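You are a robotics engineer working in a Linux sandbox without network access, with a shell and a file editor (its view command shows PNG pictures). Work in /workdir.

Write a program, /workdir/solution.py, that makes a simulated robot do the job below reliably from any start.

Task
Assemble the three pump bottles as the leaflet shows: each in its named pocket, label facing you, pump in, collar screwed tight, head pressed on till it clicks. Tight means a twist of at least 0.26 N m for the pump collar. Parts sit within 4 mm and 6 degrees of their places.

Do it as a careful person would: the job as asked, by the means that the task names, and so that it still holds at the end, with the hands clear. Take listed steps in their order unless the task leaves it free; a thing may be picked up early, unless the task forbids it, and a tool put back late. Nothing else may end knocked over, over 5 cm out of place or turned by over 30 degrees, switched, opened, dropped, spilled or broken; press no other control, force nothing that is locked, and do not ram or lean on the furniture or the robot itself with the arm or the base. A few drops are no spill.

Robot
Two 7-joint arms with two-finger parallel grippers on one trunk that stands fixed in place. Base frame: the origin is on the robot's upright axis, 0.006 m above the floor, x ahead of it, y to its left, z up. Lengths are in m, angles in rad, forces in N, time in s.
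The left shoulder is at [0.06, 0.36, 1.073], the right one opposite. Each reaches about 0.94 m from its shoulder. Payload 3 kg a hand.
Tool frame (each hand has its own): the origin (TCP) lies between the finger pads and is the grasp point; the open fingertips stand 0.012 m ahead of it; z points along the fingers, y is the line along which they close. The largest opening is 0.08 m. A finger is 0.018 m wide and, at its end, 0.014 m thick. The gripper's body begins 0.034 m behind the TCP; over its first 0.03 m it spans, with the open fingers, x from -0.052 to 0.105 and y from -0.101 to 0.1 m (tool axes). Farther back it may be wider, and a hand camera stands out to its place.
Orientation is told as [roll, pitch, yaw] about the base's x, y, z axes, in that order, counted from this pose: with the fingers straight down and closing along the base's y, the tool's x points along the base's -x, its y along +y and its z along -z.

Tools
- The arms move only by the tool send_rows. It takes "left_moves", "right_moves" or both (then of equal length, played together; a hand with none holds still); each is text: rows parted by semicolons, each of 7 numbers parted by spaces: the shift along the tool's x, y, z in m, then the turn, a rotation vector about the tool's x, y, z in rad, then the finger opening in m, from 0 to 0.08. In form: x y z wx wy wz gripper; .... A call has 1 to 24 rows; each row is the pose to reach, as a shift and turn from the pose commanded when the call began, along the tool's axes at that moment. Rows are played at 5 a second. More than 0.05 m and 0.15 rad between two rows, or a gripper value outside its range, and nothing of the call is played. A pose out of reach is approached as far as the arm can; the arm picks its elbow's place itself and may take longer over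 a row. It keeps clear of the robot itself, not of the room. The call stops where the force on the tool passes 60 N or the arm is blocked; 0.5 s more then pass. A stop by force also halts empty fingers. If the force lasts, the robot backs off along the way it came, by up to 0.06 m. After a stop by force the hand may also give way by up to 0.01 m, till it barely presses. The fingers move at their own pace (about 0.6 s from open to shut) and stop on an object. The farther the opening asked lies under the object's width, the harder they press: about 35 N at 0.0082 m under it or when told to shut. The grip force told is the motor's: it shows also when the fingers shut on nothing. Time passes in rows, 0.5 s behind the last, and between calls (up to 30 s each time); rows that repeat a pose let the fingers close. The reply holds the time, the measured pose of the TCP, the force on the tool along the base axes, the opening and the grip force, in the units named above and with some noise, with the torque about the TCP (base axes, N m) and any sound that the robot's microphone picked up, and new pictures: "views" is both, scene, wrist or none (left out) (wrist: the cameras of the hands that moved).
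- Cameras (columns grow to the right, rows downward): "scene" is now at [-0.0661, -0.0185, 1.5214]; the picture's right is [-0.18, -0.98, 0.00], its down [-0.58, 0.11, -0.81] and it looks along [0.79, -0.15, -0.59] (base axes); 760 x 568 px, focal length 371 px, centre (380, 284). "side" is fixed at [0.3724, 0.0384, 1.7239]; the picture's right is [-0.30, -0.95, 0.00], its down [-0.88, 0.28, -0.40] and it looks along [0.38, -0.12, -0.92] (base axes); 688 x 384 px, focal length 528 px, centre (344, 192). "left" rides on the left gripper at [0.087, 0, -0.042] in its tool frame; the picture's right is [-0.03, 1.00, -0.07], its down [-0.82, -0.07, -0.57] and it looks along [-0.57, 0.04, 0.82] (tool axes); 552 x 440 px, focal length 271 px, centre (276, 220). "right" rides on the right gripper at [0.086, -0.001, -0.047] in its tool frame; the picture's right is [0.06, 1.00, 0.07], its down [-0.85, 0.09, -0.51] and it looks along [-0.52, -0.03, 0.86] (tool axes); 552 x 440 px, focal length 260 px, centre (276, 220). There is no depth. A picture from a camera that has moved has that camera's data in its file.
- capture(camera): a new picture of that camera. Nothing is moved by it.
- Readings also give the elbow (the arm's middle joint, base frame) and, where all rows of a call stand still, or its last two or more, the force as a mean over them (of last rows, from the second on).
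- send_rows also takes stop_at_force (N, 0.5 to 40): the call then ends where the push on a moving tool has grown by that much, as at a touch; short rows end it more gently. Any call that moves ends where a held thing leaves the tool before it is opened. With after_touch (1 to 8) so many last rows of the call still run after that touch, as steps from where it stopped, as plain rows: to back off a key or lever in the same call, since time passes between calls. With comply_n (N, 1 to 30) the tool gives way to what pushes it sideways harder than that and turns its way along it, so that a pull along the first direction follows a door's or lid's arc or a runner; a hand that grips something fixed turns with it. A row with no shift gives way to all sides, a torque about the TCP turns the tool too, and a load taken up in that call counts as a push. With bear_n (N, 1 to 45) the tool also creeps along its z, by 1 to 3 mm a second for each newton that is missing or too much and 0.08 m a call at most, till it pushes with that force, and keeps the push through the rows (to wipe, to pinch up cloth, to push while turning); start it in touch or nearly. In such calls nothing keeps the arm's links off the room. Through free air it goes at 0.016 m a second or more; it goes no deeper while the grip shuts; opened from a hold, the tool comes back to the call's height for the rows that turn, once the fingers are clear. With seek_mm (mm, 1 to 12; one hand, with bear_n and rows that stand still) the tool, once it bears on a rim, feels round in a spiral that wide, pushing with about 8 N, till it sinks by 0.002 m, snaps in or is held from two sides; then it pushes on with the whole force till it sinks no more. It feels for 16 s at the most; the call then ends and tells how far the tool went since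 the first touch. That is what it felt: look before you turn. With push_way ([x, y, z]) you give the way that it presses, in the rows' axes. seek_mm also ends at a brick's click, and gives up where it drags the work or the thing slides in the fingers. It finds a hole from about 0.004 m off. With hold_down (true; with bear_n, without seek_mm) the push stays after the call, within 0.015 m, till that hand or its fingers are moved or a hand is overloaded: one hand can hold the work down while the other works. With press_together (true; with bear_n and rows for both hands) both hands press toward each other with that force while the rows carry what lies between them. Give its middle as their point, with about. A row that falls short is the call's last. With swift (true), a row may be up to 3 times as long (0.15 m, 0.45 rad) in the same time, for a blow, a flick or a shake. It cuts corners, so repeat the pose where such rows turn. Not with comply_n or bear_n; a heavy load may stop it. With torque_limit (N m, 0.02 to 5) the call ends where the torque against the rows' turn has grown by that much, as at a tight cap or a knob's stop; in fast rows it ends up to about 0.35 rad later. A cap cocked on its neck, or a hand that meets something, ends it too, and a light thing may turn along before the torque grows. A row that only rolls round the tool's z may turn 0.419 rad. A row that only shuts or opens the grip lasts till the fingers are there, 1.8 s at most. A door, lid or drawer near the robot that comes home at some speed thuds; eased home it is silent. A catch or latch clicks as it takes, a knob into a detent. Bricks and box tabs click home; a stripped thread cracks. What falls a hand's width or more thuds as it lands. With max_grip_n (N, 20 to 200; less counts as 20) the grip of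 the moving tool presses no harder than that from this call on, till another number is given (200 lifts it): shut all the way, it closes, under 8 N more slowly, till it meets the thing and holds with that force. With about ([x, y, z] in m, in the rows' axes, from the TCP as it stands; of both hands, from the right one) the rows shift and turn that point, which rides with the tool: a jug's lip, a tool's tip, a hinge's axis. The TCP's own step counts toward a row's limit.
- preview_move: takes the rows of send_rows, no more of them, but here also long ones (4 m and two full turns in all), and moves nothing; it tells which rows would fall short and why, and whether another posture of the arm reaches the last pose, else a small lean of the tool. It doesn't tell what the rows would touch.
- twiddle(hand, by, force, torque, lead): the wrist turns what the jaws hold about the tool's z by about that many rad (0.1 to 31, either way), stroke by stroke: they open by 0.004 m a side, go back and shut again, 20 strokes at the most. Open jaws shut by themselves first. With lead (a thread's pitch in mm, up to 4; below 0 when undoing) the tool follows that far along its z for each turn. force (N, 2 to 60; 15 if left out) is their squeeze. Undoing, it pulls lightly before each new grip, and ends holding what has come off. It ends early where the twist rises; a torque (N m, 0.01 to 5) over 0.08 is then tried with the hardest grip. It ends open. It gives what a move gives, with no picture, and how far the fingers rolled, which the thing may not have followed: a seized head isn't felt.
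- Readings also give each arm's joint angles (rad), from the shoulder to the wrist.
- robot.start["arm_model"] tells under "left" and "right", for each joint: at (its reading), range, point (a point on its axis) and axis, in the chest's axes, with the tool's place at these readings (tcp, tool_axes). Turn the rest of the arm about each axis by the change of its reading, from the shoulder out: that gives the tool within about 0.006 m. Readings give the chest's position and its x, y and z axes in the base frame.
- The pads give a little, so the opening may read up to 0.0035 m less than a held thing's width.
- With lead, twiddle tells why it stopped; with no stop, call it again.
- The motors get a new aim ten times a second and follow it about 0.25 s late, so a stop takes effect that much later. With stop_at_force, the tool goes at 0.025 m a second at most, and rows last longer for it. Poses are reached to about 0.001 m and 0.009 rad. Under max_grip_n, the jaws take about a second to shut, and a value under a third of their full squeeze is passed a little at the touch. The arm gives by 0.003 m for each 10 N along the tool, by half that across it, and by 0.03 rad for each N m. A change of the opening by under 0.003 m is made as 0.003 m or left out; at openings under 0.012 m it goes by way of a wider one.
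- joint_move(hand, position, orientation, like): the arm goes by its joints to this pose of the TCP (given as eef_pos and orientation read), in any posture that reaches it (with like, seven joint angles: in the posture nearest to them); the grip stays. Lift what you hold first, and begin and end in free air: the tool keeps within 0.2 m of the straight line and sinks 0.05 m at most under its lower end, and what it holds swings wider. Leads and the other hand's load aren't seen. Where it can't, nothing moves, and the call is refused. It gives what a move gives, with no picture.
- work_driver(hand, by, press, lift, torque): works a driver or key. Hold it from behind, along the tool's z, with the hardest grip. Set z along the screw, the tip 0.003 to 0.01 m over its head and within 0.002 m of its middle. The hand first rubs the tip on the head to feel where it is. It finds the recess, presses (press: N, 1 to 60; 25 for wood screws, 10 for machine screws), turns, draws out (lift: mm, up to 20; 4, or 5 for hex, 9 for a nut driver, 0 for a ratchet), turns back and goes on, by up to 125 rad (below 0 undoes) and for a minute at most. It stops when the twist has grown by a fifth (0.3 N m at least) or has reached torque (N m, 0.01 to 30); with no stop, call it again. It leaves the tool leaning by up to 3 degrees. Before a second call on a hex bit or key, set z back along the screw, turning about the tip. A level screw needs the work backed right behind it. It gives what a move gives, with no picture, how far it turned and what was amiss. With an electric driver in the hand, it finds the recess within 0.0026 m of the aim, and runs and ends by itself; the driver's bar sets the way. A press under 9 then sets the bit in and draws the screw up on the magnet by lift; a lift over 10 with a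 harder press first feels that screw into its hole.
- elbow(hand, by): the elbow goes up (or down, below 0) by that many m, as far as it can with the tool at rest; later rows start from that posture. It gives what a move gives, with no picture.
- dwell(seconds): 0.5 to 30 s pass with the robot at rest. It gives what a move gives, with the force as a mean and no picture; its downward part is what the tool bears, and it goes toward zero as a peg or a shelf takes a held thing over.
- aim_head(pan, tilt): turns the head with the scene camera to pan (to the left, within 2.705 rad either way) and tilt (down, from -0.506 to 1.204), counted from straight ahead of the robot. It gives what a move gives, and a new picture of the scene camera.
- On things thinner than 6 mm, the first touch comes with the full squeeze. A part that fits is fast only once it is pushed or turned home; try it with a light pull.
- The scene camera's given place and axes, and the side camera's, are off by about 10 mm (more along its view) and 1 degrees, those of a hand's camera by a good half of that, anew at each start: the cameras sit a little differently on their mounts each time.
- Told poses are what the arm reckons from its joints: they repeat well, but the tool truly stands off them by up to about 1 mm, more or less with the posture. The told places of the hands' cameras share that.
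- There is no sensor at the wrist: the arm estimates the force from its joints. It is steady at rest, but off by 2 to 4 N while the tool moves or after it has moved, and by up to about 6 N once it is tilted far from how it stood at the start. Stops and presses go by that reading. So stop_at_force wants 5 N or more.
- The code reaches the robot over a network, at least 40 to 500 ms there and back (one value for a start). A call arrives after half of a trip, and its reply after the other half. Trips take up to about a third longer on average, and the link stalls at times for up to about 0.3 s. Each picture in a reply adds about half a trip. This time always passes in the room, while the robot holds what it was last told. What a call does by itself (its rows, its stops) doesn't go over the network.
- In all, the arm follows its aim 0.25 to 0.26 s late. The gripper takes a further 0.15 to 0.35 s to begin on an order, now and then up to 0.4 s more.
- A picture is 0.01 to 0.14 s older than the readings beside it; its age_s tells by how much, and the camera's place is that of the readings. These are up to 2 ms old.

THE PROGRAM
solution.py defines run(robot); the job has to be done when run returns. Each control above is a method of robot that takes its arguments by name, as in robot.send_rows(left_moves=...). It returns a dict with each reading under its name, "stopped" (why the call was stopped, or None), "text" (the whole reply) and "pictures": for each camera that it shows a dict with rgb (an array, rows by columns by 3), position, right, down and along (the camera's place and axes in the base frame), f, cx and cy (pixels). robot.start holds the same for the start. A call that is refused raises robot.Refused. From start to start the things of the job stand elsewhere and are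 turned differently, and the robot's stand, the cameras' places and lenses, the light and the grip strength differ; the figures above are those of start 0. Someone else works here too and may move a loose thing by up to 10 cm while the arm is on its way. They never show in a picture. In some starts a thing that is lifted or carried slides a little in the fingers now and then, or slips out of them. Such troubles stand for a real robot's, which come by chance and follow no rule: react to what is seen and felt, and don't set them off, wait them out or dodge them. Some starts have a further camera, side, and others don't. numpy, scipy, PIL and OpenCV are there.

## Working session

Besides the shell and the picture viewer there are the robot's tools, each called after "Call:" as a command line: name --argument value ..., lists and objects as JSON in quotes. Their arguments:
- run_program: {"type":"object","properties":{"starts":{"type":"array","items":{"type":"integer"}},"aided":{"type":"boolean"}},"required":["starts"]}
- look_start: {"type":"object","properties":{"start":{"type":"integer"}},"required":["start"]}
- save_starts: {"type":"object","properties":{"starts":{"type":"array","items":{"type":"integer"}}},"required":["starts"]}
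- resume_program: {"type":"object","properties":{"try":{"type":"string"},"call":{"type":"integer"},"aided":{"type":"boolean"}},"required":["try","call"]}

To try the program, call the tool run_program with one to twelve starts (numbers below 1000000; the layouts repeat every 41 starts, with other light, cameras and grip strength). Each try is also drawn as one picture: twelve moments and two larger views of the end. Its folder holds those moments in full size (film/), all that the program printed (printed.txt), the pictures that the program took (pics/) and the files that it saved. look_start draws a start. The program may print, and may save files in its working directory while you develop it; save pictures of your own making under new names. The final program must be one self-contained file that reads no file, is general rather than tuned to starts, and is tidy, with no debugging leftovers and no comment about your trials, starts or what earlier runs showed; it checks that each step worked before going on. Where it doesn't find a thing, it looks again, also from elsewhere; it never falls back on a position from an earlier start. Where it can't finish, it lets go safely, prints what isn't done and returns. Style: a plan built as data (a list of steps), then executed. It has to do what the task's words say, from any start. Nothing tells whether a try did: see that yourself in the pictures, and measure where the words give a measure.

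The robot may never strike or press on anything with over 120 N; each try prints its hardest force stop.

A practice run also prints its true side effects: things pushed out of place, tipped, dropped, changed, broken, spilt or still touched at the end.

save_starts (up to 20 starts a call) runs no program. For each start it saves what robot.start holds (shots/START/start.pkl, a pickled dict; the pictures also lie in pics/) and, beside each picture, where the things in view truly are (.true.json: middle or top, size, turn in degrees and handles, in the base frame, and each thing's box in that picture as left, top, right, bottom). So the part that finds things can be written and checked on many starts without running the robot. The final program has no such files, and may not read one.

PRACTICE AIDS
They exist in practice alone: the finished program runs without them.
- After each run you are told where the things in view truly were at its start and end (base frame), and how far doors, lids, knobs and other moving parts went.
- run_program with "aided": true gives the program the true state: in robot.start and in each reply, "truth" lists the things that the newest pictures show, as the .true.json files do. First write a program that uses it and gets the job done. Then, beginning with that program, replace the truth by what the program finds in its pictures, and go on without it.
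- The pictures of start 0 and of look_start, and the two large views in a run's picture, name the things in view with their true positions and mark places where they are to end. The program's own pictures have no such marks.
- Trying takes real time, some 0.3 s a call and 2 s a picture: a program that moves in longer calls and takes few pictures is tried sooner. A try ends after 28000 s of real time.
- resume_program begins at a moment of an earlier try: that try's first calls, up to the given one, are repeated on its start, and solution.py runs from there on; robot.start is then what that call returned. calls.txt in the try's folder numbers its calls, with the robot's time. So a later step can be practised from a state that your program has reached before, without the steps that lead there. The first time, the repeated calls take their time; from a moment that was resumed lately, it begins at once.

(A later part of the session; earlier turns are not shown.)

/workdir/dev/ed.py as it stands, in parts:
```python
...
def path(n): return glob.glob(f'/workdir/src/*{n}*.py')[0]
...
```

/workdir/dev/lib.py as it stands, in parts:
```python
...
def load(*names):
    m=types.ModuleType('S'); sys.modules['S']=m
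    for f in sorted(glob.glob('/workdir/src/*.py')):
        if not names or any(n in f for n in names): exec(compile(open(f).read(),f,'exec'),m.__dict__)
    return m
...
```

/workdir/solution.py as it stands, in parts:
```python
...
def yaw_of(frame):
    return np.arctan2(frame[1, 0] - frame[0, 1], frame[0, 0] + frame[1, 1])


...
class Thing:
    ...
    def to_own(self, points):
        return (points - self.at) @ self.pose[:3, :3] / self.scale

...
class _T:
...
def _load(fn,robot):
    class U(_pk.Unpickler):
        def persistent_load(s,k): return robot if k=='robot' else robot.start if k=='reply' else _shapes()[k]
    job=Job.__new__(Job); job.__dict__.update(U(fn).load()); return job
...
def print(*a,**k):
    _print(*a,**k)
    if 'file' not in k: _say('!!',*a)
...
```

```bash
cd /workdir && cat src/70_job.py; cat build.sh; cat dev/trace.py
```

```text
# ---------------------------------------------------------------- the steps of the job

STROKE, FREE_THREAD = 2.35, 10.0
TIGHT_ENOUGH, TIGHT = 0.38, 0.46
STIFFNESS = 3600
SEAT_HEIGHTS = {"pump": BOTTLE_TOP, "collar": BOTTLE_TOP - COLLAR_LOOSE, "head": BOTTLE_TOP + STEM_TOP - HEAD_DEPTH}


class Job(Hands):
    def __init__(self, robot):
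        super().__init__(robot)
        self.viewpoints = itertools.cycle([(0, 0, 0), (0.04, 0.05, -0.04), (-0.03, -0.05, 0.03), (0.06, -0.03, 0.02)])
        self.chosen, self.turned = {}, dict.fromkeys(ROW, 0.0)

    def survey(self):
        bench = self.bench = Bench()
        offset, views = next(self.viewpoints), []
        for arm, sides in ((self.right, (-0.05, -0.3)), (self.left, (0.18, 0.45))):
            arm.balance, arm.mount_error, arm.opening = None, np.zeros(6), WIDE_OPEN
            for side in sides:
                self.travel(arm, tool_pose(np.add((0.62, side, 1.1), offset), lean=-0.15))
                views.append(arm.picture())
        views.sort(key=lambda view: view.eye[1])
        bench.find_holder(views)
        bench.find_parts(views[2:], views[:2])
        bench.map_table(views)
        bottles = [thing for thing in bench.things if thing.kind == "bottle"]
        among_bottles = np.mean([bottle.at for bottle in bottles], axis=0) + 0.06 * Z
        views += self.look(among_bottles, (-1.1, 0, 1.1), arms=[self.left])
        views += self.look(bench.holder.at, (0.5,), arms=[self.right])
        views += self.look(bench.tray.at + 0.06 * Z, yaw_of(bench.tray.pose) + np.array([2.4, 1.5]), 0.25,
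                           arms=[self.right])
        bench.calibrate(views, 0.03)
        bench.map_table(views)
        bench.set_height(self.touch_table(), views)
        for thing in (bench.holder, *bottles):
            self.find_front(thing, views)

    def touch_table(self):
        """The table's height, from a light touch of the shut fingers on a bare spot."""
        bench, arm = self.bench, self.right
        spots = GROUND[bench.room > 0.03][::5] + bench.table * Z
        for spot in spots[np.argsort(norm(spots - bench.holder.at + 0.15 * X + 0.1 * Y))]:
            tool = tool_pose(spot + FINGERTIP * Z)
            if path_cost(bench, arm, rising(shifted(tool, 0.012 * Z), 0.05), 0, ()) < 0.15:
                arm.opening = 0.0
                self.travel(arm, shifted(tool, 0.02 * Z))
                if arm.feel(shifted(tool, -0.012 * Z), force=6, step=0.002) and arm.is_at(tool, 0.008):
                    arm.send([STILL] * 6, bear_n=7)
                    height = arm.pose[2, 3] - FINGERTIP
                    arm.move(shifted(tool, HOVER * Z))
                    return height
                break
        raise Trouble("the table was not felt where it is seen")

    def face_holder(self):
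        bench = self.bench
        places = holder_places(bench, self.left, self.right)
        if not places:
            raise Trouble("there is no room to turn the holder")
        if places[0] is not bench.holder.pose:
            self.bring(bench.holder, Seat(None, places[0]))
        views = self.look_from_front(bench.holder.at)
        bench.holder.lost = not bench.spot(bench.holder, views)
        evidence, bench.order = bench.read_plates(views)
        if bench.holder.lost or evidence[0] <= 0:
            self.find(bench.holder)
            raise Trouble("the name plates are not to be seen in front")

    def look_from_front(self, target, azimuths=(0,)):
        return self.look(target, np.add(azimuths, wrap(yaw_of(self.bench.holder.pose) - FACING_ROBOT)), pitch=0.75)

    def bring(self, part, seat):
        if part.lost and seat.support and part.rests_on is seat.support:
            if self.sits(part, seat, self.look_from_front(part.at, (0.5, -0.5))):
                return
        arm = next((arm for arm in self.arms if arm.held is part), None) or self.take(part, seat)
        self.put(arm, replace(seat, offset=seat.offset @ pose(turn=arm.transfer.turn * Z)))

    def bottle_at(self, place):
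        return self.bench.named(f"{self.bench.order[ROW.index(place)]} bottle")

    def seat_bottle(self, place):
        bench, bottle = self.bench, self.bottle_at(place)
        self.bring(bottle, Seat(bench.holder, bench.pocket(place)))
        views = self.look_from_front(bottle.at + 0.05 * Z)
        bench.spot(bench.holder, views)
        self.find_front(bottle, views)
        if abs(yaw_of(inverse(bench.holder.pose) @ bottle.pose)) > 0.1:
            raise Trouble("the label does not face the front")

    def seat_for(self, kind, place):
        return Seat(self.bottle_at(place), pose(self.bench.scale * SEAT_HEIGHTS[kind] * Z))

    def mount(self, kind, place):
        """Put the handiest loose part of a kind on a bottle."""
        bench, seat = self.bench, self.seat_for(kind, place)
        if (kind, place) not in self.chosen:
            transfers = {part: plan_transfer(bench, self.arms, part, seat) for part in bench.things
                         if part.kind == kind and part not in self.chosen.values()}
            self.chosen[kind, place] = min(transfers, key=lambda part: getattr(transfers[part], "cost", np.inf))
        self.bring(self.chosen[kind, place], seat)

    def screw_collar(self, place):
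        bench, bottle, collar = self.bench, self.bottle_at(place), self.chosen["collar", place]
        height = (BOTTLE_TOP + STEM_TOP) * bench.scale - 0.029
        sweep = np.linspace(STROKE / 2, -STROKE / 2, 5)
        arm, yaw = min(itertools.product(self.arms, yaw_of(bench.holder.pose) + np.array([0, np.pi])),
                       key=lambda way: 0.3 * way[0].is_at(way[0].home) + way[0].strain(
                           np.array([tool_pose(bottle.at + height * Z, way[1] + turn) for turn in sweep])).max())
        arm.opening = COLLAR_WIDTH * bench.scale + 0.01
        self.travel(arm, tool_pose(bottle.at + (height + 0.055) * Z, yaw + STROKE / 2))
        view = arm.picture()
        if not (bench.spot(bench.holder, [view]) and bench.spot(bottle, [view])):
            self.find(bench.holder)
            raise Trouble("the holder is not where it was")
        start = tool_pose(bottle.at + height * Z, yaw + STROKE / 2)
        arm.settle(shifted(start, 0.05 * Z))
        if arm.feel(start) and not arm.is_at(start, 0.002):
            raise Trouble("the fingers met something on their way to the collar")
        idle = []
        for _ in range(12):
            arm.grip(COLLAR_WIDTH * bench.scale, collar.name)
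            idle.append(arm.twist)
            self.turned[place] += STROKE
            if self.turned[place] < FREE_THREAD:
                tight = self.run_down(arm, idle)
            else:
                tight = self.tighten(arm, np.median(idle))
            if tight:
                arm.held = collar
                self.let_go(arm, Seat(bottle, pose(bench.scale * (BOTTLE_TOP - COLLAR_TIGHT) * Z)))
                return
            arm.release()
            arm.roll_to(start)
        raise Trouble("the collar does not get tight")

    @staticmethod
    def run_down(arm, idle):
        """One brisk stroke along the free part of the thread."""
        rows = [((0.002 + THREAD_PITCH * turn / (2 * np.pi)) * Z, turn * Z) for turn in np.linspace(0, STROKE, 9)]
        arm.send([*rows, (rows[-1][0] - rows[0][0], rows[-1][1])], torque_limit=0.6)
        idle.append(arm.twist)

    @staticmethod
    def tighten(arm, idle):
        """Bear down, so that the holder stays, and turn in small steps; tells whether the twist reached its measure."""
        press, turned, twists = min(40.0, float(arm.reading("finger_force"))), 0, [0] * 6
        arm.send([(share * press / STIFFNESS * Z, 0 * Z) for share in (0.4, 0.7, 1)])
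        while turned < STROKE:
            step = 0.1 if np.mean(twists[-2:]) < 0.15 else 0.035
            feed = (press - arm.reading("ft_force")[2]) / STIFFNESS
            if arm.send([(np.clip(feed, -0.003, 0.003) * Z, step * Z)]):
                raise Trouble("the hand was stopped on the collar")
            turned += step
            twists.append(arm.twist - idle)
            if np.mean(twists[-3:]) > TIGHT or np.mean(twists[-6:]) > TIGHT_ENOUGH:
                break
        arm.send([(0 * Z, -0.015 * Z)] * 5, bear_n=1)
        return turned < STROKE

    def press_head(self, place):
        """Press a head home and level with the shut fingertips, and feel its height."""
        bench, head, seat = self.bench, self.chosen["head", place], self.seat_for("head", place)
        top = seat.pose[:3, 3] + (HEAD_TOP * bench.scale + FINGERTIP) * Z
        ways = [(arm, tool_pose(top, yaw_of(seat.pose) - FACING_ROBOT, lean)) for arm in self.arms for lean in LEANS]
        arm, tool = min(ways, key=lambda way: strain_cost(way[0].strain(shifted(way[1], 0.03 * Z)))
                        + way[0].is_at(way[0].home) + 30 * tilt_of(way[1] @ FINGERS_DOWN))
        arm.opening = 0.0
        self.travel(arm, shifted(tool, 0.03 * Z))
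        arm.move(shifted(tool, 0.012 * Z), step=0.01)
        for step in (0.002, 0.003):
            arm.feel(shifted(tool, -0.004 * Z))
            arm.shove(step)
            proud = arm.pose[2, 3] - top[2]
            if proud < 0.003:
                break
        arm.move(shifted(tool, 0.03 * Z), step=0.01)
        if abs(proud) > 0.003 or not self.sits(head, seat, [arm.picture()]):
            raise Trouble("the head does not go home")

    def inspect(self):
        """See the whole set from two sides: every part at its height, the labels and the spouts in front."""
        bench = self.bench
        views = self.look_from_front(bench.holder.at + 0.09 * Z, (0.5, -0.5))
        if not bench.spot(bench.holder, views):
            self.find(bench.holder)
            raise Trouble("the holder is not where it was")
        for part in bench.load(bench.holder):
            seen = fitted(part, part.pose, views, bench.things, FLOATING)
            askew = part.shape.period and abs(yaw_of(inverse(bench.holder.pose) @ seen.pose))
            if part.shape is not PUMP and (seen.agreement < SEEN or norm(seen.at - part.at) > 0.004 or askew > 0.1):
                raise Trouble(f"the {part.name} does not sit as it should")


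@dataclass(frozen=True)
class Step:
    what: str
    action: object
    arguments: tuple = ()


POCKETS = dict(zip(ROW, ("left", "middle", "right")))
PLAN = [Step("look over the table", Job.survey),
        Step("set the holder with its name plates to the front", Job.face_holder),
        *(Step(f"stand the {POCKETS[place]} bottle in its pocket", Job.seat_bottle, (place,)) for place in ROW[::-1]),
        *(Step(f"put the {POCKETS[place]} pump in", Job.mount, ("pump", place)) for place in ROW),
        *(step for place in ROW for step in (
            Step(f"lay the {POCKETS[place]} collar on", Job.mount, ("collar", place)),
            Step(f"screw the {POCKETS[place]} collar tight", Job.screw_collar, (place,)))),
        *(step for place in ROW for step in (
            Step(f"put the {POCKETS[place]} head on", Job.mount, ("head", place)),
            Step(f"press the {POCKETS[place]} head home", Job.press_head, (place,)))),
        Step("check the finished set", Job.inspect)]
ATTEMPTS = 4


def carry_out(job, step):
    """Try a step, and again after a trouble; tells whether it was done."""
    for _ in range(ATTEMPTS):
        try:
            step.action(job, *step.arguments)
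            return True
        except Trouble as trouble:
            print(f"Trying to {step.what}: {trouble}.")
            job.back_off()
    return False


def run(robot):
    job = Job(robot)
    undone = list(itertools.dropwhile(lambda step: carry_out(job, step), PLAN))
    job.withdraw()
    print("Not done: " + "; ".join(step.what for step in undone) + "." if undone else "The three bottles are assembled.")
#!/bin/bash
cd /workdir; cat src/*.py > solution.py; [ "$1" = final ] || cat dev/trace.py >> solution.py; python -c "import solution"

# ======== dev only
import pickle as _pk, time as _tm, traceback as _tb, sys as _sys
np.set_printoptions(precision=4,suppress=True,linewidth=200)
class _T:
    n=0; clock=0; truth=[]; f=None; log=[]; job=None
def _say(*a):
    if _T.f: print(*a,file=_T.f,flush=True)
def _where():
    f=_sys._getframe(2); o=[]
    while f:
        n=f.f_code.co_name
        if n in('carry_out','run'): break
        if n not in('send','play','w') and n[0] not in '<_': o.append(n)
        f=f.f_back
    return '.'.join(o[:3][::-1])
class _Proxy:
    def __init__(s,r): s.r=r; s.start=r.start; s.Refused=r.Refused
    def __getattr__(s,name):
        def call(**k):
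            try: r=getattr(s.r,name)(**k)
            except s.Refused as e: _T.log.append((name,str(e))); _say('REFUSED',e); raise
            _T.n+=1
            _T.log.append((name,{**r,'pictures':{c:{a:b for a,b in p.items() if a!='rgb'} for c,p in r.get('pictures',{}).items()}}))
            if name=='capture': _T.truth=r.get('truth') or []; _say(_T.n,'PIC',k['camera'],_where()); return r
            h=k.get('hand') or('left' if 'left_moves' in k else 'right'); _T.clock=r['clock']
            ex=[l[:110] for l in r['text'].split('\n') if not l.startswith(('clock','left_','right_','chest','stops so far','head pan','left joints','right joints'))]
            ex=['TOUCH' if 'the push' in e or 'by as much' in e else e for e in ex]
            _say(_T.n,r['clock'],h[0],_where(),r[h+'_eef_pos'],r[h+'_orientation'],'F',r[h+'_ft_force'],'M',r[h+'_moment'][2],'w',r[h+'_width'],round(r[h+'_finger_force']),*ex)
            return r
        return call
_KEY={'holder':'holder','bottle':'bottle','pump':'dip','collar':'collar','head':'head','tray':'pump tray'}
_MID={'holder':(0,0,.018),'bottle':(0,0,.058),'pump':(0,0,-.036),'collar':(0,0,.0085),'head':(0,-.01275,.011),'tray':(0,0,.06)}
def _err(t):
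    c=t.to_base(_MID[t.kind]); C=[x for x in _T.truth if (t.name.split()[0] if t.kind=='bottle' else _KEY[t.kind]) in x['name']]
    if not C: return 'no truth'
    x=min(C,key=lambda x:norm(c-x['centre']))
    return 'err %s yaw %.0f tilt %.0f/%s'%(((c-x['centre'])*1e3).round(1),np.degrees(wrap(yaw_of(t.pose)-np.radians(x['yaw']))) if t.shape.period else 0,np.degrees(tilt_of(t.pose)),x['tilt'])
def _wrap(o,name,after=None,before=None):
    f=o[name] if isinstance(o,dict) else getattr(o,name)
    def w(*a,**k):
        b=before(*a) if before else None; t=_tm.process_time(); r=f(*a,**k)
        if after: after(r,b,_tm.process_time()-t,*a)
        return r
    o.__setitem__(name,w) if isinstance(o,dict) else setattr(o,name,w)
_wrap(Bench,'spot',lambda r,b,dt,s,t,*a:_say('   spot',t.name,r,'%.2f'%t.agreement,'moved',((t.at-b[:3,3])*1e3).round(1),'%.1f'%np.degrees(wrap(yaw_of(t.pose)-yaw_of(b))),_err(t),'%.1fs'%dt),lambda s,t,*a:t.pose)
def _ih(r,b,dt,s,arm,v):
    d=arm.held_pose@inverse(b); _say('   inhand',arm.held.name,'%.2f'%arm.held.agreement,(d[:3,3]*1e3).round(1),np.degrees(turn_of(d)).round(1),_err(arm.held),'%.1fs'%dt)
_wrap(Bench,'spot_in_hand',_ih,lambda s,arm,v:arm.held_pose)
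_wrap(Bench,'set_height',lambda r,b,dt,s,h,v:_say('   table %.4f seen %.4f scale %.3f'%(h,b,s.scale),[round(x['size'][0]/(.26 if 'holder' in x['name'] else .27),3) for x in _T.truth if 'holder' in x['name'] or x['name']=='pump tray'],*[a.mount_error*1e3 for a in _T.job.arms]),lambda s,h,v:s.table)
_wrap(Bench,'read_label',lambda r,b,dt,s,t,v:_say('   label',t.name,r.round(1)))
_wrap(Bench,'read_plates',lambda r,b,dt,s,v:_say('   plates',r[0].round(1),r[1]))
_wrap(globals(),'plan_transfer',lambda r,b,dt,B,A,p,*a:_say('   plan',p.name,r and '%s cost %.1f lean %.1f at %s way %s'%(r.arm.side,r.cost,tilt_of(r.tool@FINGERS_DOWN),r.tool[:3,3],r.way.round(1)),'%.1fs'%dt))
_wrap(Bench,'spot_on_axis',lambda r,b,dt,s,t,f,v:_say('   axis',t.name,'%.2f'%r.agreement,((r.at-f[:3,3])*1e3).round(1),'%.1f'%np.degrees(yaw_of(inverse(f)@r.pose)),_err(r)))
def _fi(r,b,dt,t,*a):
    if _sys._getframe(2).f_code.co_name=='inspect': _say('   final',t.name,'%.2f'%r.agreement,((r.at-t.at)*1e3).round(1),'%.1f'%np.degrees(yaw_of(inverse(_T.job.bench.holder.pose)@r.pose)),_err(r))
_wrap(globals(),'fitted',_fi)
def _step(job,step):
    _T.job=job; _say('== STEP',PLAN.index(step),step.what,'after call',_T.n)
    if not globals().get('_REPLAY'): _save(job,'state_%02d.pkl'%PLAN.index(step))
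def _shapes(): return {'h':HOLDER,'p':PUMP,'c':COLLAR,'d':HEAD,'t':PUMP_TRAY,**BOTTLES,**{k:v for k,v in globals().items() if isinstance(v,type) and v.__module__==Job.__module__}}
def _save(job,fn):
    K={id(v):k for k,v in _shapes().items()}
    class P(_pk.Pickler):
        def persistent_id(s,o): return 'robot' if isinstance(o,_Proxy) else 'reply' if isinstance(o,dict) and 'pictures' in o else K.get(id(o))
    try: P(open(fn,'wb')).dump(job.__dict__)
    except Exception as e: _say('no state',e)
def _load(fn,robot):
    class U(_pk.Unpickler):
        def persistent_load(s,k): return robot if k=='robot' else robot.start if k=='reply' else _shapes()[k]
    job=Job.__new__(Job); job.__dict__.update(U(fn).load()); return job
_wrap(globals(),'carry_out',None,_step)
_print=print
def print(*a,**k):
    _print(*a,**k)
    if 'file' not in k: _say('!!',*a)
_run=run
def run(robot):
    _T.f=_T.f or open('trace.txt','w')
    try:
        if globals().get('_STATE'):
            import io,base64,zlib
            job=_load(io.BytesIO(zlib.decompress(base64.b64decode(_STATE))),_Proxy(robot))
            for step in PLAN[_FROM:_TO]:
                if not carry_out(job,step): break
        else: _run(_Proxy(robot))
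    except Exception:
        if globals().get('_REPLAY'): raise
        print(_tb.format_exc()[-700:])
    finally:
        if not globals().get('_REPLAY'): _pk.dump((dict(robot.start),_T.log),open('log.pkl','wb'))
    print('clock',_T.clock,'calls',_T.n,'cpu %.0f'%_tm.process_time())
```

```bash
cd /workdir && cat dev/rp.py dev/ed.py dev/pic.py tr.sh t2.sh dev/pk.py; ls runs | tail -20; ls runs/024_start209
```

```text
"""replay a run offline with the run's own solution.py; snapshots at each picture"""
import sys,pickle,glob,types,copy,os,io,numpy as np,cv2
from lib import overlay,grid,load
class End(BaseException): pass
class Fake:
    class Refused(Exception): pass
    def __init__(s,d,upto): 
        s.d=d; s.start,s.log=pickle.load(open(d+'/log.pkl','rb')); s.i=0; s.n=0; s.upto=upto; s.files=iter(sorted((f for f in glob.glob(d+'/pics/*.png') if '/000_' not in f),key=lambda f:int(os.path.basename(f).split('_')[0])))
    def __getattr__(s,name):
        if name.startswith('__'): raise AttributeError(name)
        def call(**k):
            if s.hook: s.hook(s.n)
            if s.n>=s.upto or s.i>=len(s.log): raise End()
            nm,r=s.log[s.i]; s.i+=1
            assert nm==name,(s.n,nm,name)
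            if isinstance(r,str): raise s.Refused(r)
            s.n+=1
            for c,p in r['pictures'].items(): p['file']=next(s.files); p['rgb']=cv2.imread(p['file'])[...,::-1].copy()
            return r
        return call
def folder(n): return glob.glob(f'/workdir/runs/{n}')[0] if 'start' in n else sorted(glob.glob(f'/workdir/runs/*_start{n}'))[-1]
def snaps(name):
    """{call number: (things, view data)} as the program believed just after using that picture"""
    d=folder(name); fn=d+'/snaps.pkl'
    if os.path.exists(fn): return d,pickle.load(open(fn,'rb'))
    S=types.ModuleType('R'); sys.modules['R']=S; S._REPLAY=1
    exec(compile(open(d+'/solution.py').read(),d+'/solution.py','exec'),S.__dict__); S._T.f=io.StringIO(); S._print=lambda *a,**k:0
    R=Fake(d,1e9); out={}; last={}
    init=S.View.__init__
    def vi(v,arm,p): init(v,arm,p); last[R.n]=(arm,p,arm.width)
    S.View.__init__=vi
    def hook(n):
        if n in last and n not in out:
            arm,p,w=last[n]; B=S._T.job.bench
            out[n]=dict(things=[(t.name,t.pose.copy(),t.scale,t.rests_on and t.rests_on.name,t.lost) for t in B.things],table=B.table,side=arm.side,pic={a:b for a,b in p.items() if a!='rgb'},width=w,told=arm.told_mount,err=arm.mount_error,balance=arm.balance,held=arm.held and arm.held.name,truth=S._T.truth,tool=arm.pose,room=B.room,backdrop=B.backdrop)
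    R.hook=hook
    try: S.run(R)
    except End: pass
    except Exception as e: print('replay ended:',repr(e))
    hook(R.n); pickle.dump(out,open(fn,'wb')); return d,out
def scene(S,d,n,s):
    from lib import FakeArm
    a=FakeArm(S,s['side'],s['told']); a.mount_error=s['err']; a.balance=s['balance']; a.width=s['width']; a.pose=s['tool']
    rgb=cv2.imread(s['pic']['file'])[...,::-1].copy(); v=S.View(a,{**s['pic'],'rgb':rgb}); v.rgb=rgb
    B=S.Bench(); sh={'holder':S.HOLDER,'pump':S.PUMP,'collar':S.COLLAR,'head':S.HEAD,'tray':S.PUMP_TRAY}
    B.things=[S.Thing(nm,sh.get(nm.split()[-1]) or S.BOTTLES[nm.split()[0]],p.copy(),k,lost=l) for nm,p,k,r,l in s['things']]
    for t,x in zip(B.things,s['things']): t.rests_on=x[3] and B.named(x[3])
    if B.things: B.holder=B.things[0]; B.scale=B.holder.scale
    B.tray=next((t for t in B.things if t.kind=='tray'),None); B.table=s['table']; B.room=s['room']; B.backdrop=s['backdrop']; a.held=s['held'] and B.named(s['held'])
    return B,v
if __name__=='__main__':
    S=load(); ims=[]
    for arg in sys.argv[1:]:
        name,ns=arg.split(':'); d,sn=snaps(name)
        for n in map(int,ns.split(',')):
            B,v=scene(S,d,n,sn[n]); im=v.rgb[...,::-1].copy()
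            for t in B.things:
                if not t.lost: im[v.cells(v.project(v.edges(t,B.things)['point']))]=(255,0,255)
            cv2.putText(im,f'{name}:{n}',(4,430),0,.5,(0,255,255),1); ims.append(im)
    grid(ims,min(3,len(ims)))
import glob
def path(n): return glob.glob(f'/workdir/src/*{n}*.py')[0]
def sub(n,a,b):
    p=path(n); s=open(p).read(); assert s.count(a)==1,(p,a,s.count(a)); open(p,'w').write(s.replace(a,b))
def between(n,a,b,new):
    p=path(n); s=open(p).read(); i=s.index(a); j=s.index(b,i+1) if b else len(s); open(p,'w').write(s[:i]+new+s[j:])
"""pic.py [crop x0,y0,x1,y1,zoom] start:call,call ... -> view/a.png (rotated 180)"""
import sys,glob,os,pickle,cv2,numpy as np
from lib import grid
args=sys.argv[1:]; crop=None
if ':' not in args[0]: crop=[float(x) for x in args.pop(0).split(',')]
ims=[]
for a in args:
    name,ns=a.split(':'); d=glob.glob(f'/workdir/runs/{name}')[0] if 'start' in name else sorted(glob.glob(f'/workdir/runs/*_start{name}'))[-1]
    calls=[int(l.split()[0]) for l in open(d+'/trace.txt') if ' PIC ' in l]
    files=sorted((f for f in glob.glob(d+'/pics/*.png') if '/000_' not in f),key=lambda f:int(os.path.basename(f).split('_')[0]))
    for n in map(int,ns.split(',')):
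        i=next(i for i,c in enumerate(calls) if c>=n); im=cv2.imread(files[i])[::-1,::-1]
        if crop: x0,y0,x1,y1=map(int,crop[:4]); im=cv2.resize(im[y0:y1,x0:x1],None,fx=crop[4],fy=crop[4],interpolation=cv2.INTER_CUBIC)
        im=np.uint8(255*(im/255)**.65); cv2.putText(im,f'{name}:{calls[i]}',(4,14),0,.5,(0,255,255),1); ims.append(im)
grid(ims,min(len(ims),int(1400/ims[0].shape[1])))
#!/bin/bash
# tr.sh start step [nsteps] [all]
d=$(ls -d /workdir/runs/*_start$1 2>/dev/null| tail -1); [ -d /workdir/runs/$1 ] && d=/workdir/runs/$1
F="travel\|park\|PIC\|\.move\|release\|plan \|\.roll"; [ -n "$4" ] && F="zzz"
sed -n "/== STEP $2 /,/== STEP $(($2+${3:-1})) /p" $d/trace.txt | sed 's/the [a-z]* tool went since the first touch//; s/stopped in row [0-9]* ([a-z]* hand)//; s/; the commanded pose.*//; s/, / /g; s/  */ /g; s/ [0-9.]*s$//' | awk '/PIC/{p=$1} /^ (spot|inhand)/{$0=p $0} {print}' | grep -v "$F" | cut -c1-210
#!/bin/bash
# t2.sh start pattern before after [nth]
d=$(ls -d /workdir/runs/*_start$1 2>/dev/null| tail -1); [ -d /workdir/runs/$1 ] && d=/workdir/runs/$1
n=$(grep -n -E "$2" $d/trace.txt | sed -n "${5:-1}p" | cut -d: -f1)
sed -n "$((n-$3)),$((n+$4))p" $d/trace.txt | sed -E 's/the [a-z]* tool went since the first touch//; s/stopped in row ([0-9]*) \([a-z]* hand\)/row \1/; s/; the commanded pose.*//; s/,//g; s/  +/ /g; s/ [0-9.]*s$//; s/^([0-9]+) [0-9.]+ ([lr]) [a-z_]*\./\1 \2 /; s/(\[| |-)0\./\1./g' | cut -c1-190
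import sys,re,numpy as np
for f in sys.argv[1:]:
    print('\n'+f,end='')
    for l in open(f+'/trace.txt'):
        m=re.search(r'^(\d+) \S+ . (\S+) \[(.*?)\] \[.*?\] F \[(.*?)\]',l)
        if 'axis' in l and 'head' in l: print(' A',re.sub(r'\s+',' ',l.split('head')[1]),end='')
        if not m: continue
        p=np.array(m[3].split(','),float)*1e3
        if 'present' in m[2]: p0=p; new=1
        if 'feel_for_stem.feel' in m[2] or 'shove' in m[2] or 'press_head.feel' in m[2]:
            if new: z0=p[2]; print('\n ',m[1],end=''); new=0
            print(' |%s %.1f %.1f z%.1f'%(' S'*('shove' in m[2]),*(p-p0)[:2],p[2]-z0)+' snap'*('snap' in l)+' NOSTOP'*('TOUCH' not in l),end='')
print()
021_start101
021_start104
022_start10
022_start104
022_start105
022_start106
022_start107
022_start108
023_start200
023_start201
023_start202
023_start203
023_start205
023_start206
024_start201
024_start205
024_start206
024_start207
024_start208
024_start209
calls.txt
film
film.png
log.pkl
pics
printed.txt
snaps.pkl
solution.py
state_00.pkl
state_01.pkl
state_02.pkl
state_03.pkl
state_04.pkl
state_05.pkl
state_06.pkl
state_07.pkl
state_08.pkl
state_09.pkl
state_10.pkl
trace.txt
```

```bash
cd /workdir && for s in 201 205 206 207 208 209; do echo "=== $s"; cat runs/024_start$s/printed.txt | cut -c1-200; done; nproc; ps aux | grep python | head
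```

```text
=== 201
Trying to stand the left bottle in its pocket: the brown bottle does not go home.
Trying to screw the left collar tight: the hand was stopped on the collar.
Trying to lay the middle collar on: the fingers met something on their way to the first collar.
Trying to screw the middle collar tight: the hand was stopped on the collar.
Trying to put the left head on: the right hand did not get to its place (it fell short).
Trying to put the left head on: the holder is not to be found.
Trying to put the left head on: the left hand did not get to its place (it fell short).
Trying to put the left head on: the holder is not to be found.
Not done: put the left head on; press the left head home; put the middle head on; press the middle head home; put the right head on; press the right head home; check the finished set.
clock 829.7 calls 431 cpu 144
=== 205
Trying to put the left head on: no hand can bring the second head to its place.
Trying to put the left head on: no hand can bring the second head to its place.
Trying to put the left head on: no hand can bring the second head to its place.
Trying to put the left head on: no hand can bring the second head to its place.
Not done: put the left head on; press the left head home; put the middle head on; press the middle head home; put the right head on; press the right head home; check the finished set.
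clock 922.5 calls 495 cpu 110
=== 206
Trying to put the left head on: the third head does not find the stem.
Trying to put the left head on: the third head does not find the stem.
Trying to put the left head on: the third head does not find the stem.
Trying to put the left head on: the third head does not find the stem.
Not done: put the left head on; press the left head home; put the middle head on; press the middle head home; put the right head on; press the right head home; check the finished set.
clock 834.6 calls 544 cpu 76
=== 207
Trying to set the holder with its name plates to the front: the holder does not stay in its place.
Trying to set the holder with its name plates to the front: the holder does not stay in its place.
Trying to set the holder with its name plates to the front: the holder does not stay in its place.
Trying to set the holder with its name plates to the front: the holder does not stay in its place.
Not done: set the holder with its name plates to the front; stand the right bottle in its pocket; stand the middle bottle in its pocket; stand the left bottle in its pocket; put the left pump in; put 
clock 206.1 calls 62 cpu 97
=== 208
The three bottles are assembled.
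clock 878.8 calls 506 cpu 118
=== 209
Trying to lay the middle collar on: the fingers did not close on the third collar.
Trying to lay the middle collar on: no hand can bring the third collar to its place.
Trying to lay the middle collar on: no hand can bring the third collar to its place.
Trying to lay the middle collar on: no hand can bring the third collar to its place.
Not done: lay the middle collar on; screw the middle collar tight; lay the right collar on; screw the right collar tight; put the left head on; press the left head home; put the middle head on; press 
clock 509.5 calls 256 cpu 92
2
agent     5888  0.0  0.0   4320  2664 ?        S    20:09   0:00 grep python
```

```bash
cd /workdir && ./t2.sh 209 '!!' 22 22; echo; ./t2.sh 205 '!!' 30 3; ls runs/024_start209/film
```

```text
228 l tighten [.5938 .2282 .8705] [.005 .002 -2.271] F [-6.4 4.9 39.2] M .11 w .0365 48
229 l tighten [.5939 .2281 .8704] [.007 .005 -2.36] F [-4.1 5.1 37.1] M .29 w .0365 48
230 l tighten [.5941 .2281 .87] [.004 .005 -2.452] F [-2.9 5.0 39.3] M .74 w .0365 48
231 l tighten [.5941 .2282 .87] [.003 .007 -2.482] F [-5.1 4.1 40.4] M .86 w .0365 48
232 l tighten [.5919 .228 .8704] [.007 .011 -2.489] F [5.0 -.1 .0] M .08 w .0365 48
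233 l let_go.release [.5901 .2269 .8693] [-.002 -.005 -2.497] F [.3 -1.0 .2] M .05 w .0625 0
234 l let_go.move [.5906 .2275 .8867] [.003 .003 -2.489] F [.9 -.2 -.6] M -.05 w .0625 0
235 PIC left screw_collar.let_go.picture
 spot holder True .71 moved [ 1.7 -.6 . ] .2 err [ .1 -.6 .6] yaw -0 tilt 0/0
 axis first collar .75 [-.1 .2 .5] -.0 err [ .4 -. .2] yaw 0 tilt 0/0
236 l let_go.move [.5912 .2281 .9405] [.005 .003 -2.489] F [-.5 -.7 -1.6] M .21 w .0625 0
== STEP 10 lay the middle collar on after call 236
 plan second collar None
 plan third collar right cost 3.3 lean .2 at [. . .017] way [-.5 .1 .9]
 plan third collar right cost 3.3 lean .2 at [. . .017] way [-.5 .1 .9]
237 l park.move [.421 .4193 1.1004] [.0 .005 .002] F [1.1 -.4 .3] M .06 w .0625 0
238 r travel.move [.6892 -.1526 .8628] [-.003 -.192 -.227] F [-.3 .4 -1.0] M .09 w .0465 0
239 PIC right take.approach.picture
 spot third collar True .81 moved [-.4 -. . ] .0 err [-.4 -.1 -.2] yaw 0 tilt 0/0
240 r take.move [.7091 -.1573 .7853] [.0 -.199 -.227] F [-.5 -2.0 -1.7] M .16 w .0465 0
241 r take.feel [.7254 -.162 .7551] [-.002 -.199 -.227] F [-.7 -.8 -1.6] M .29 w .0465 0
242 r take.grip [.7255 -.162 .7547] [-.002 -.199 -.227] F [-.5 -.8 -1.4] M .33 w .0 36
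!! Trying to lay the middle collar on: the fingers did not close on the third collar.
243 r release [.7255 -.162 .7547] [-.002 -.199 -.227] F [-.5 -.7 -1.4] M .31 w .026 0
244 r feel [.7256 -.162 .8048] [-.002 -.199 -.227] F [-1.1 -1.9 -1.1] M .14 w .026 0
 plan third collar right cost 3.0 lean .2 at [. . .017] way [-.5 .1 .9]
245 r travel.move [.6905 -.1529 .8651] [.0 -.201 -.227] F [.9 -2.3 -.2] M .23 w .047 0
246 PIC right take.approach.picture
 spot third collar False .00 moved [. . .] .0 err [-23.4 44.9 -.2] yaw 0 tilt 0/0
247 r travel.move [.6645 -.2035 .9887] [-.002 .21 .604] F [1.0 .8 -1.3] M .21 w .08 0
248 PIC right find.look.picture
249 r travel.move [.6637 -.1198 .9883] [-.002 .21 -.601] F [-1.9 -1.1 -1.5] M .07 w .08 0
250 PIC right find.look.picture
 spot third collar True .86 moved [53.9 57. -. ] .0 err [-.4 -.1 -.2] yaw 0 tilt 0/0
 plan third collar None
!! Trying to lay the middle collar on: no hand can bring the third collar to its place.
251 r feel [.6635 -.1199 1.038] [-.002 .21 -.599] F [-2.1 -1.9 -1.7] M -.02 w .08 0
 plan third collar None
!! Trying to lay the middle collar on: no hand can bring the third collar to its place.
252 r feel [.6634 -.1201 1.0881] [-.002 .21 -.599] F [-.3 -2.7 -.4] M -.09 w .08 0
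 plan third collar None
!! Trying to lay the middle collar on: no hand can bring the third collar to its place.
253 r feel [.6632 -.12 1.1381] [-.002 .21 -.599] F [-1.2 -.6 -2.8] M .1 w .08 0
254 r back_off.feel [.6633 -.1204 1.1874] [-.002 .21 -.599] F [-2.4 -.6 -1.9] M .14 w .08 0
255 r back_off.feel [.6632 -.1206 1.2373] [-.002 .21 -.599] F [-2.1 -.5 -1.1] M .03 w .08 0

469 r tighten [.5906 -.104 .854] [.007 .002 2.574] F [-5.8 -1.5 23.3] M -.11 w .033 34
470 r tighten [.5914 -.1036 .8539] [.0 .004 2.473] F [-7.3 .0 28.6] M -.01 w .033 35
471 r tighten [.592 -.1033 .8537] [-.007 .005 2.375] F [-6.3 -1.2 32.2] M .14 w .033 35
472 r tighten [.5918 -.1031 .8526] [-.002 .005 2.278] F [-4.9 -2.8 31.5] M .23 w .0333 35
473 r tighten [.5929 -.1024 .8523] [-.003 .007 2.185] F [-4.6 -.3 32.7] M .37 w .033 35
474 r tighten [.5931 -.1025 .8522] [-.005 .002 2.149] F [-1.0 -.5 32.0] M .5 w .033 35
475 r tighten [.5932 -.1025 .8522] [-.005 .007 2.121] F [-2.6 -1.3 33.4] M .65 w .033 35
476 r tighten [.5933 -.1024 .8521] [-.005 .004 2.081] F [-1.5 -1.6 32.7] M .58 w .033 35
477 r tighten [.5936 -.1021 .8521] [-.005 .007 2.051] F [-.6 -1.4 33.7] M .54 w .033 34
478 r tighten [.5895 -.1036 .8523] [-.002 .002 2.044] F [-.4 2.9 2.9] M .06 w .033 35
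479 r let_go.release [.5892 -.1049 .8517] [.003 -.002 2.044] F [-2.3 1.3 1.2] M .03 w .0591 0
480 r let_go.move [.5895 -.1039 .87] [.003 -.002 2.044] F [-2.6 .0 -.4] M .08 w .0591 0
481 PIC right screw_collar.let_go.picture
 spot holder True .78 moved [ 7.8 -.1 . ] -5.7 err [.6 .2 .5] yaw -0 tilt 0/0
 axis third collar .83 [-.1 . .2] .0 err [ .8 -.4 .2] yaw 0 tilt 0/0
482 r let_go.move [.5892 -.1038 .9222] [.003 -.002 2.042] F [-1.6 .4 .6] M .1 w .0591 0
== STEP 14 put the left head on after call 482
 plan first head right cost .5 lean .0 at [. . .0176] way [. . 1.]
 plan second head right cost .2 lean .0 at [. . .0176] way [. . 1.]
 plan third head right cost .6 lean .0 at [. . .0176] way [. . 1.]
 plan second head right cost .2 lean .0 at [. . .0176] way [. . 1.]
483 r travel.move [.5684 -.2433 .8266] [.0 .002 .538] F [-2.2 1.1 -.3] M .0 w .032 0
484 PIC right take.approach.picture
 spot second head False .00 moved [. . .] .0 err [-4.9 59.6 .6] yaw 80 tilt 0/0
485 r travel.move [.5033 -.2932 1.0177] [-.005 .096 .604] F [-1.5 .8 -.5] M -.11 w .0799 0
486 PIC right find.look.picture
487 r travel.move [.4988 -.2005 1.0176] [.0 .092 -.601] F [-1.2 -.6 1.0] M .04 w .0799 0
488 PIC right find.look.picture
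 spot second head True .79 moved [ 88.6 -32.7 -4.6] 25.1 err [ 2.3 -.8 -4. ] yaw -1 tilt 0/0
 plan second head None
!! Trying to put the left head on: no hand can bring the second head to its place.
489 r feel [.4992 -.2009 1.0674] [.0 .094 -.597] F [-2.4 .0 -1.3] M -.03 w .0799 0
 plan second head None
!! Trying to put the left head on: no hand can bring the second head to its place.
00_0s.png
01_32s.png
02_52s.png
03_94s.png
04_120s.png
05_146s.png
06_184s.png
07_218s.png
08_274s.png
09_363s.png
10_424s.png
11_510s.png
```

View /workdir/runs/024_start209/film.png

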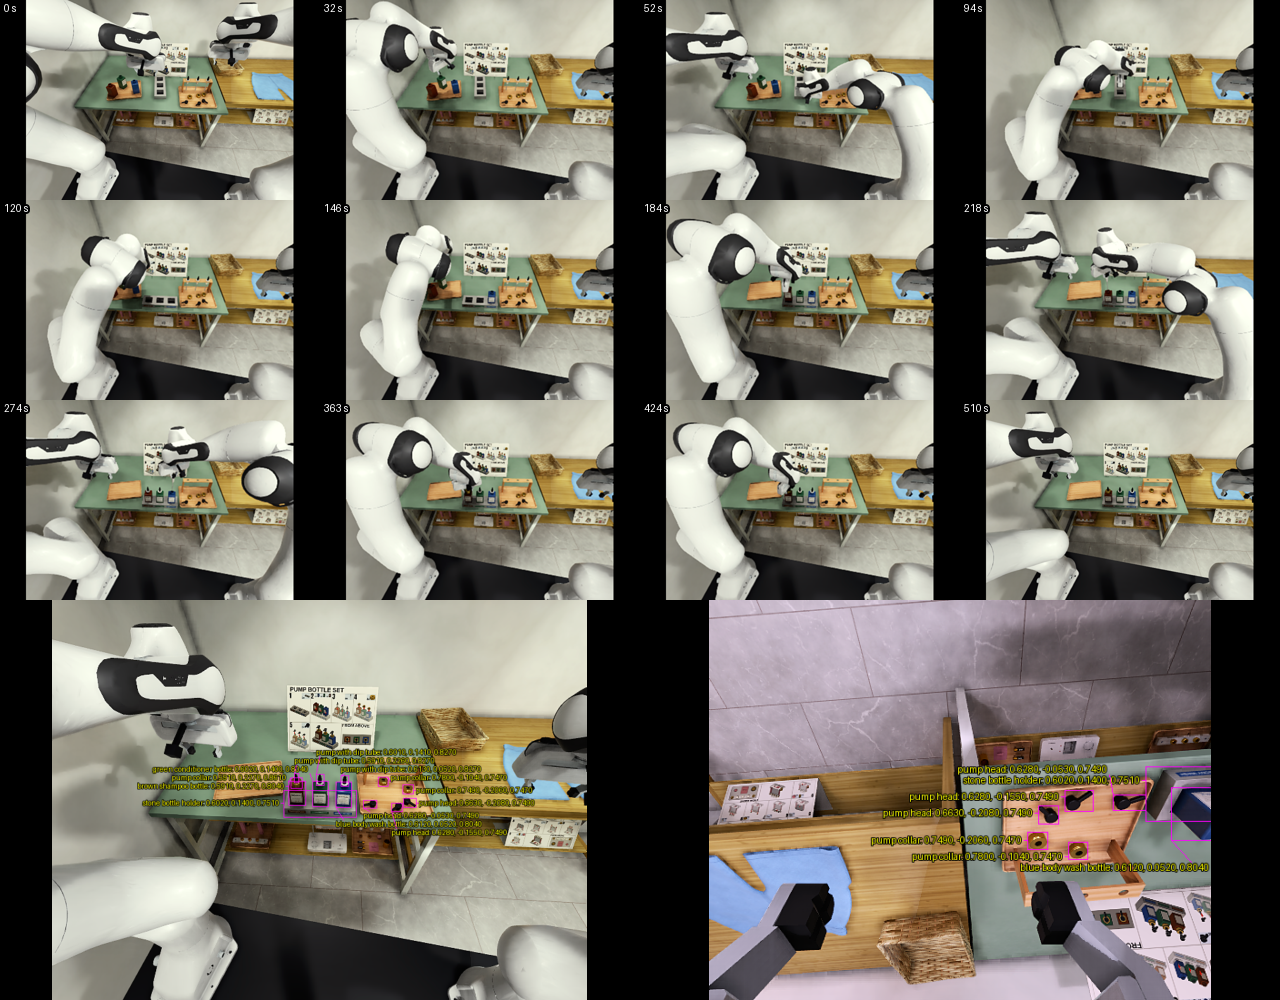

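```bash
cd /workdir && cat dev/lib.py | head -80; cat > dev/st.py <<'EOF'
"""load a saved state with the current solution.py"""
import sys,pickle,glob,io,types,numpy as np
sys.path.insert(0,'/workdir')
import solution as S
class R:
    class Refused(Exception): pass
def state(run,step):
    d=glob.glob(f'/workdir/runs/{run}')[0] if 'start' in run else sorted(glob.glob(f'/workdir/runs/*_start{run}'))[-1]
    r=R(); r.start,log=pickle.load(open(d+'/log.pkl','rb'))
    job=S._load(open(f'{d}/state_{step:02d}.pkl','rb'),r); S._T.job=job; S._T.f=None
    return job
EOF
cd dev; python - <<'EOF'
from st import *
for run,step in (('209',10),('205',14),('023_start200',8)):
    try: J=state(run,step)
    except Exception as e: print(run,e); continue
    B=J.bench; print(run,'scale',B.scale,'table',B.table,'tray',B.tray.at,np.degrees(S.yaw_of(B.tray.pose)),'holder',B.holder.at,np.degrees(S.yaw_of(B.holder.pose)))
    for t in B.things:
        if t.rests_on is B.tray: print('  ',t.name,t.at,B.tray.to_own(t.at))
    for p in {'209':[(0.78,-0.104)],'205':[(0.648,-0.285)]}.get(run,[]): print(B.tray.to_own(np.array([*p,B.table])))
EOF
```

```text
import sys,glob,pickle,numpy as np,cv2,types
np.set_printoptions(precision=4,suppress=True,linewidth=170)
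def load(*names):
    m=types.ModuleType('S'); sys.modules['S']=m
    for f in sorted(glob.glob('/workdir/src/*.py')):
        if not names or any(n in f for n in names): exec(compile(open(f).read(),f,'exec'),m.__dict__)
    return m
def runs(pat='01[89]'): return sorted(glob.glob(f'/workdir/runs/{pat}_start*/data.pkl'))
class FakeArm:
    def __init__(s,S,side,mount): s.S=S; s.side=side; s.told_mount=mount; s.mount_error=np.zeros(6); s.width=.08; s.held=None; s.balance=None
    @property
    def mount(s): return s.told_mount@s.S.pose(s.mount_error[:3],s.mount_error[3:])
def true_things(S,T):
    h=[t for t in T if 'holder' in t['name']][0]; k=h['size'][0]/.26; tz=(h['centre'][2]-.018*k+h['foot_top_z'][0]+h['foot_top_z'][1]-.036*k)/3
    out=[]
    for t in T:
        n=t['name']; x,y,z=t['centre']; a=np.radians(t['yaw'])
        if 'holder' in n: sh,z,n=S.HOLDER,tz,'holder'
        elif n.endswith('bottle'): sh,z,n=S.BOTTLES[n.split()[0]],z-.058*k,n.split()[0]+' bottle'
        elif 'dip' in n: sh,z,n=S.PUMP,tz+.12*k,'pump'
        elif 'collar' in n: sh,z,n=S.COLLAR,tz+.005*k,'collar'
        elif 'head' in n: sh,z,n=S.HEAD,tz+.005*k,'head'; x,y=np.array([x,y])+.01275*k*np.array([-np.sin(a),np.cos(a)])
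        elif n=='pump tray': sh,z=S.PUMP_TRAY,tz
        else: continue
        out.append(S.Thing(n,sh,S.upright(x,y,z,a),k))
    return out
def dataset(S,f):
    d=pickle.load(open(f,'rb')); arms={}; V=[]
    for l in d['log'][1::-1]+d['log'][2:]:
        a=arms.setdefault(l['side'],FakeArm(S,l['side'],l['mount'])); a.width=l['width']
        v=S.View(a,l['pic']); v.tag=l['tag']; v.rgb=l['pic']['rgb']; V.append(v)
    V[:2]=V[1::-1]
    return arms,V,true_things(S,d['things']),d
def overlay(S,v,things,allt=None,s=3,crop=None,size=None):
    im=cv2.resize(v.rgb[...,::-1],None,fx=s,fy=s,interpolation=cv2.INTER_CUBIC)
    for t in things:
        p=v.edges(t,allt or things)["point"]
        for q in v.project(p): cv2.circle(im,tuple(int(round(c)) for c in (q+.5)*s-.5),1,(255,0,255),-1)
    if crop is not None:
        c=(v.project(np.array(crop))*s).astype(int); w,h=size
        im=cv2.getRectSubPix(im,(w,h),(float(np.clip(c[0],0,im.shape[1]-1)),float(np.clip(c[1],0,im.shape[0]-1))))
    return cv2.rotate(im,cv2.ROTATE_180)
def grid(ims,cols,out='/workdir/view/a.png'):
    ims=list(ims)
    while len(ims)%cols: ims.append(np.zeros_like(ims[0]))
    cv2.imwrite(out,np.vstack([np.hstack(ims[i:i+cols]) for i in range(0,len(ims),cols)]))
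def calibrated(S,f):
    arms,V,T,d=dataset(S,f); m,P=pickle.load(open(f.replace('data','cal'),'rb'))
    for s in arms: arms[s].mount_error=m[s]
    for t,(p,k) in zip(T,P): t.pose,t.scale=p,k
    return arms,V,T,d
209 scale 1.0477464096745204 table 0.7327 tray [ 0.7235 -0.1431  0.7327] -82.12194866359742 holder [0.6021 0.1394 0.7327] -83.06755734634606
   second collar [ 0.7473 -0.2059  0.7379] [0.0625 0.0142 0.005 ]
   third collar [ 0.726  -0.1611  0.7379] [0.0173 0.     0.005 ]
   first head [ 0.6334 -0.0648  0.7379] [-0.0858 -0.075   0.005 ]
   second head [ 0.6371 -0.1637  0.7379] [ 0.0081 -0.0844  0.005 ]
   third head [ 0.6707 -0.1979  0.7379] [ 0.0449 -0.0571  0.005 ]
[-0.0296  0.0585  0.    ]
205 scale 0.926826657455054 table 0.7338 tray [ 0.6404 -0.3142  0.7338] -88.13398802385687 holder [ 0.6036 -0.0268  0.7338] -100.15095915461845
   first head [ 0.5707 -0.3179  0.7384] [ 0.0015 -0.0753  0.005 ]
   second head [ 0.5682 -0.2433  0.7384] [-0.079  -0.0754  0.005 ]
   third head [ 0.582  -0.3698  0.7384] [ 0.0579 -0.0649  0.005 ]
[-0.0312  0.0092  0.    ]
023_start200 scale 0.9591940209797127 table 0.7451 tray [ 0.7448 -0.2056  0.7451] -106.73458488067607 holder [0.6448 0.1001 0.7451] -89.66024590954753
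   first collar [ 0.7681 -0.1266  0.7499] [-0.0858 -0.0004  0.005 ]
   second collar [ 0.7171 -0.2933  0.7499] [ 0.0958 -0.0013  0.005 ]
   third collar [ 0.7343 -0.186   0.7499] [-0.0164 -0.0163  0.005 ]
   first head [ 0.697  -0.1221  0.7499] [-0.069  -0.0728  0.005 ]
   second head [ 0.6653 -0.2635  0.7499] [ 0.0817 -0.0619  0.005 ]
   third head [ 0.6962 -0.2035  0.7499] [ 0.0126 -0.0491  0.005 ]
```

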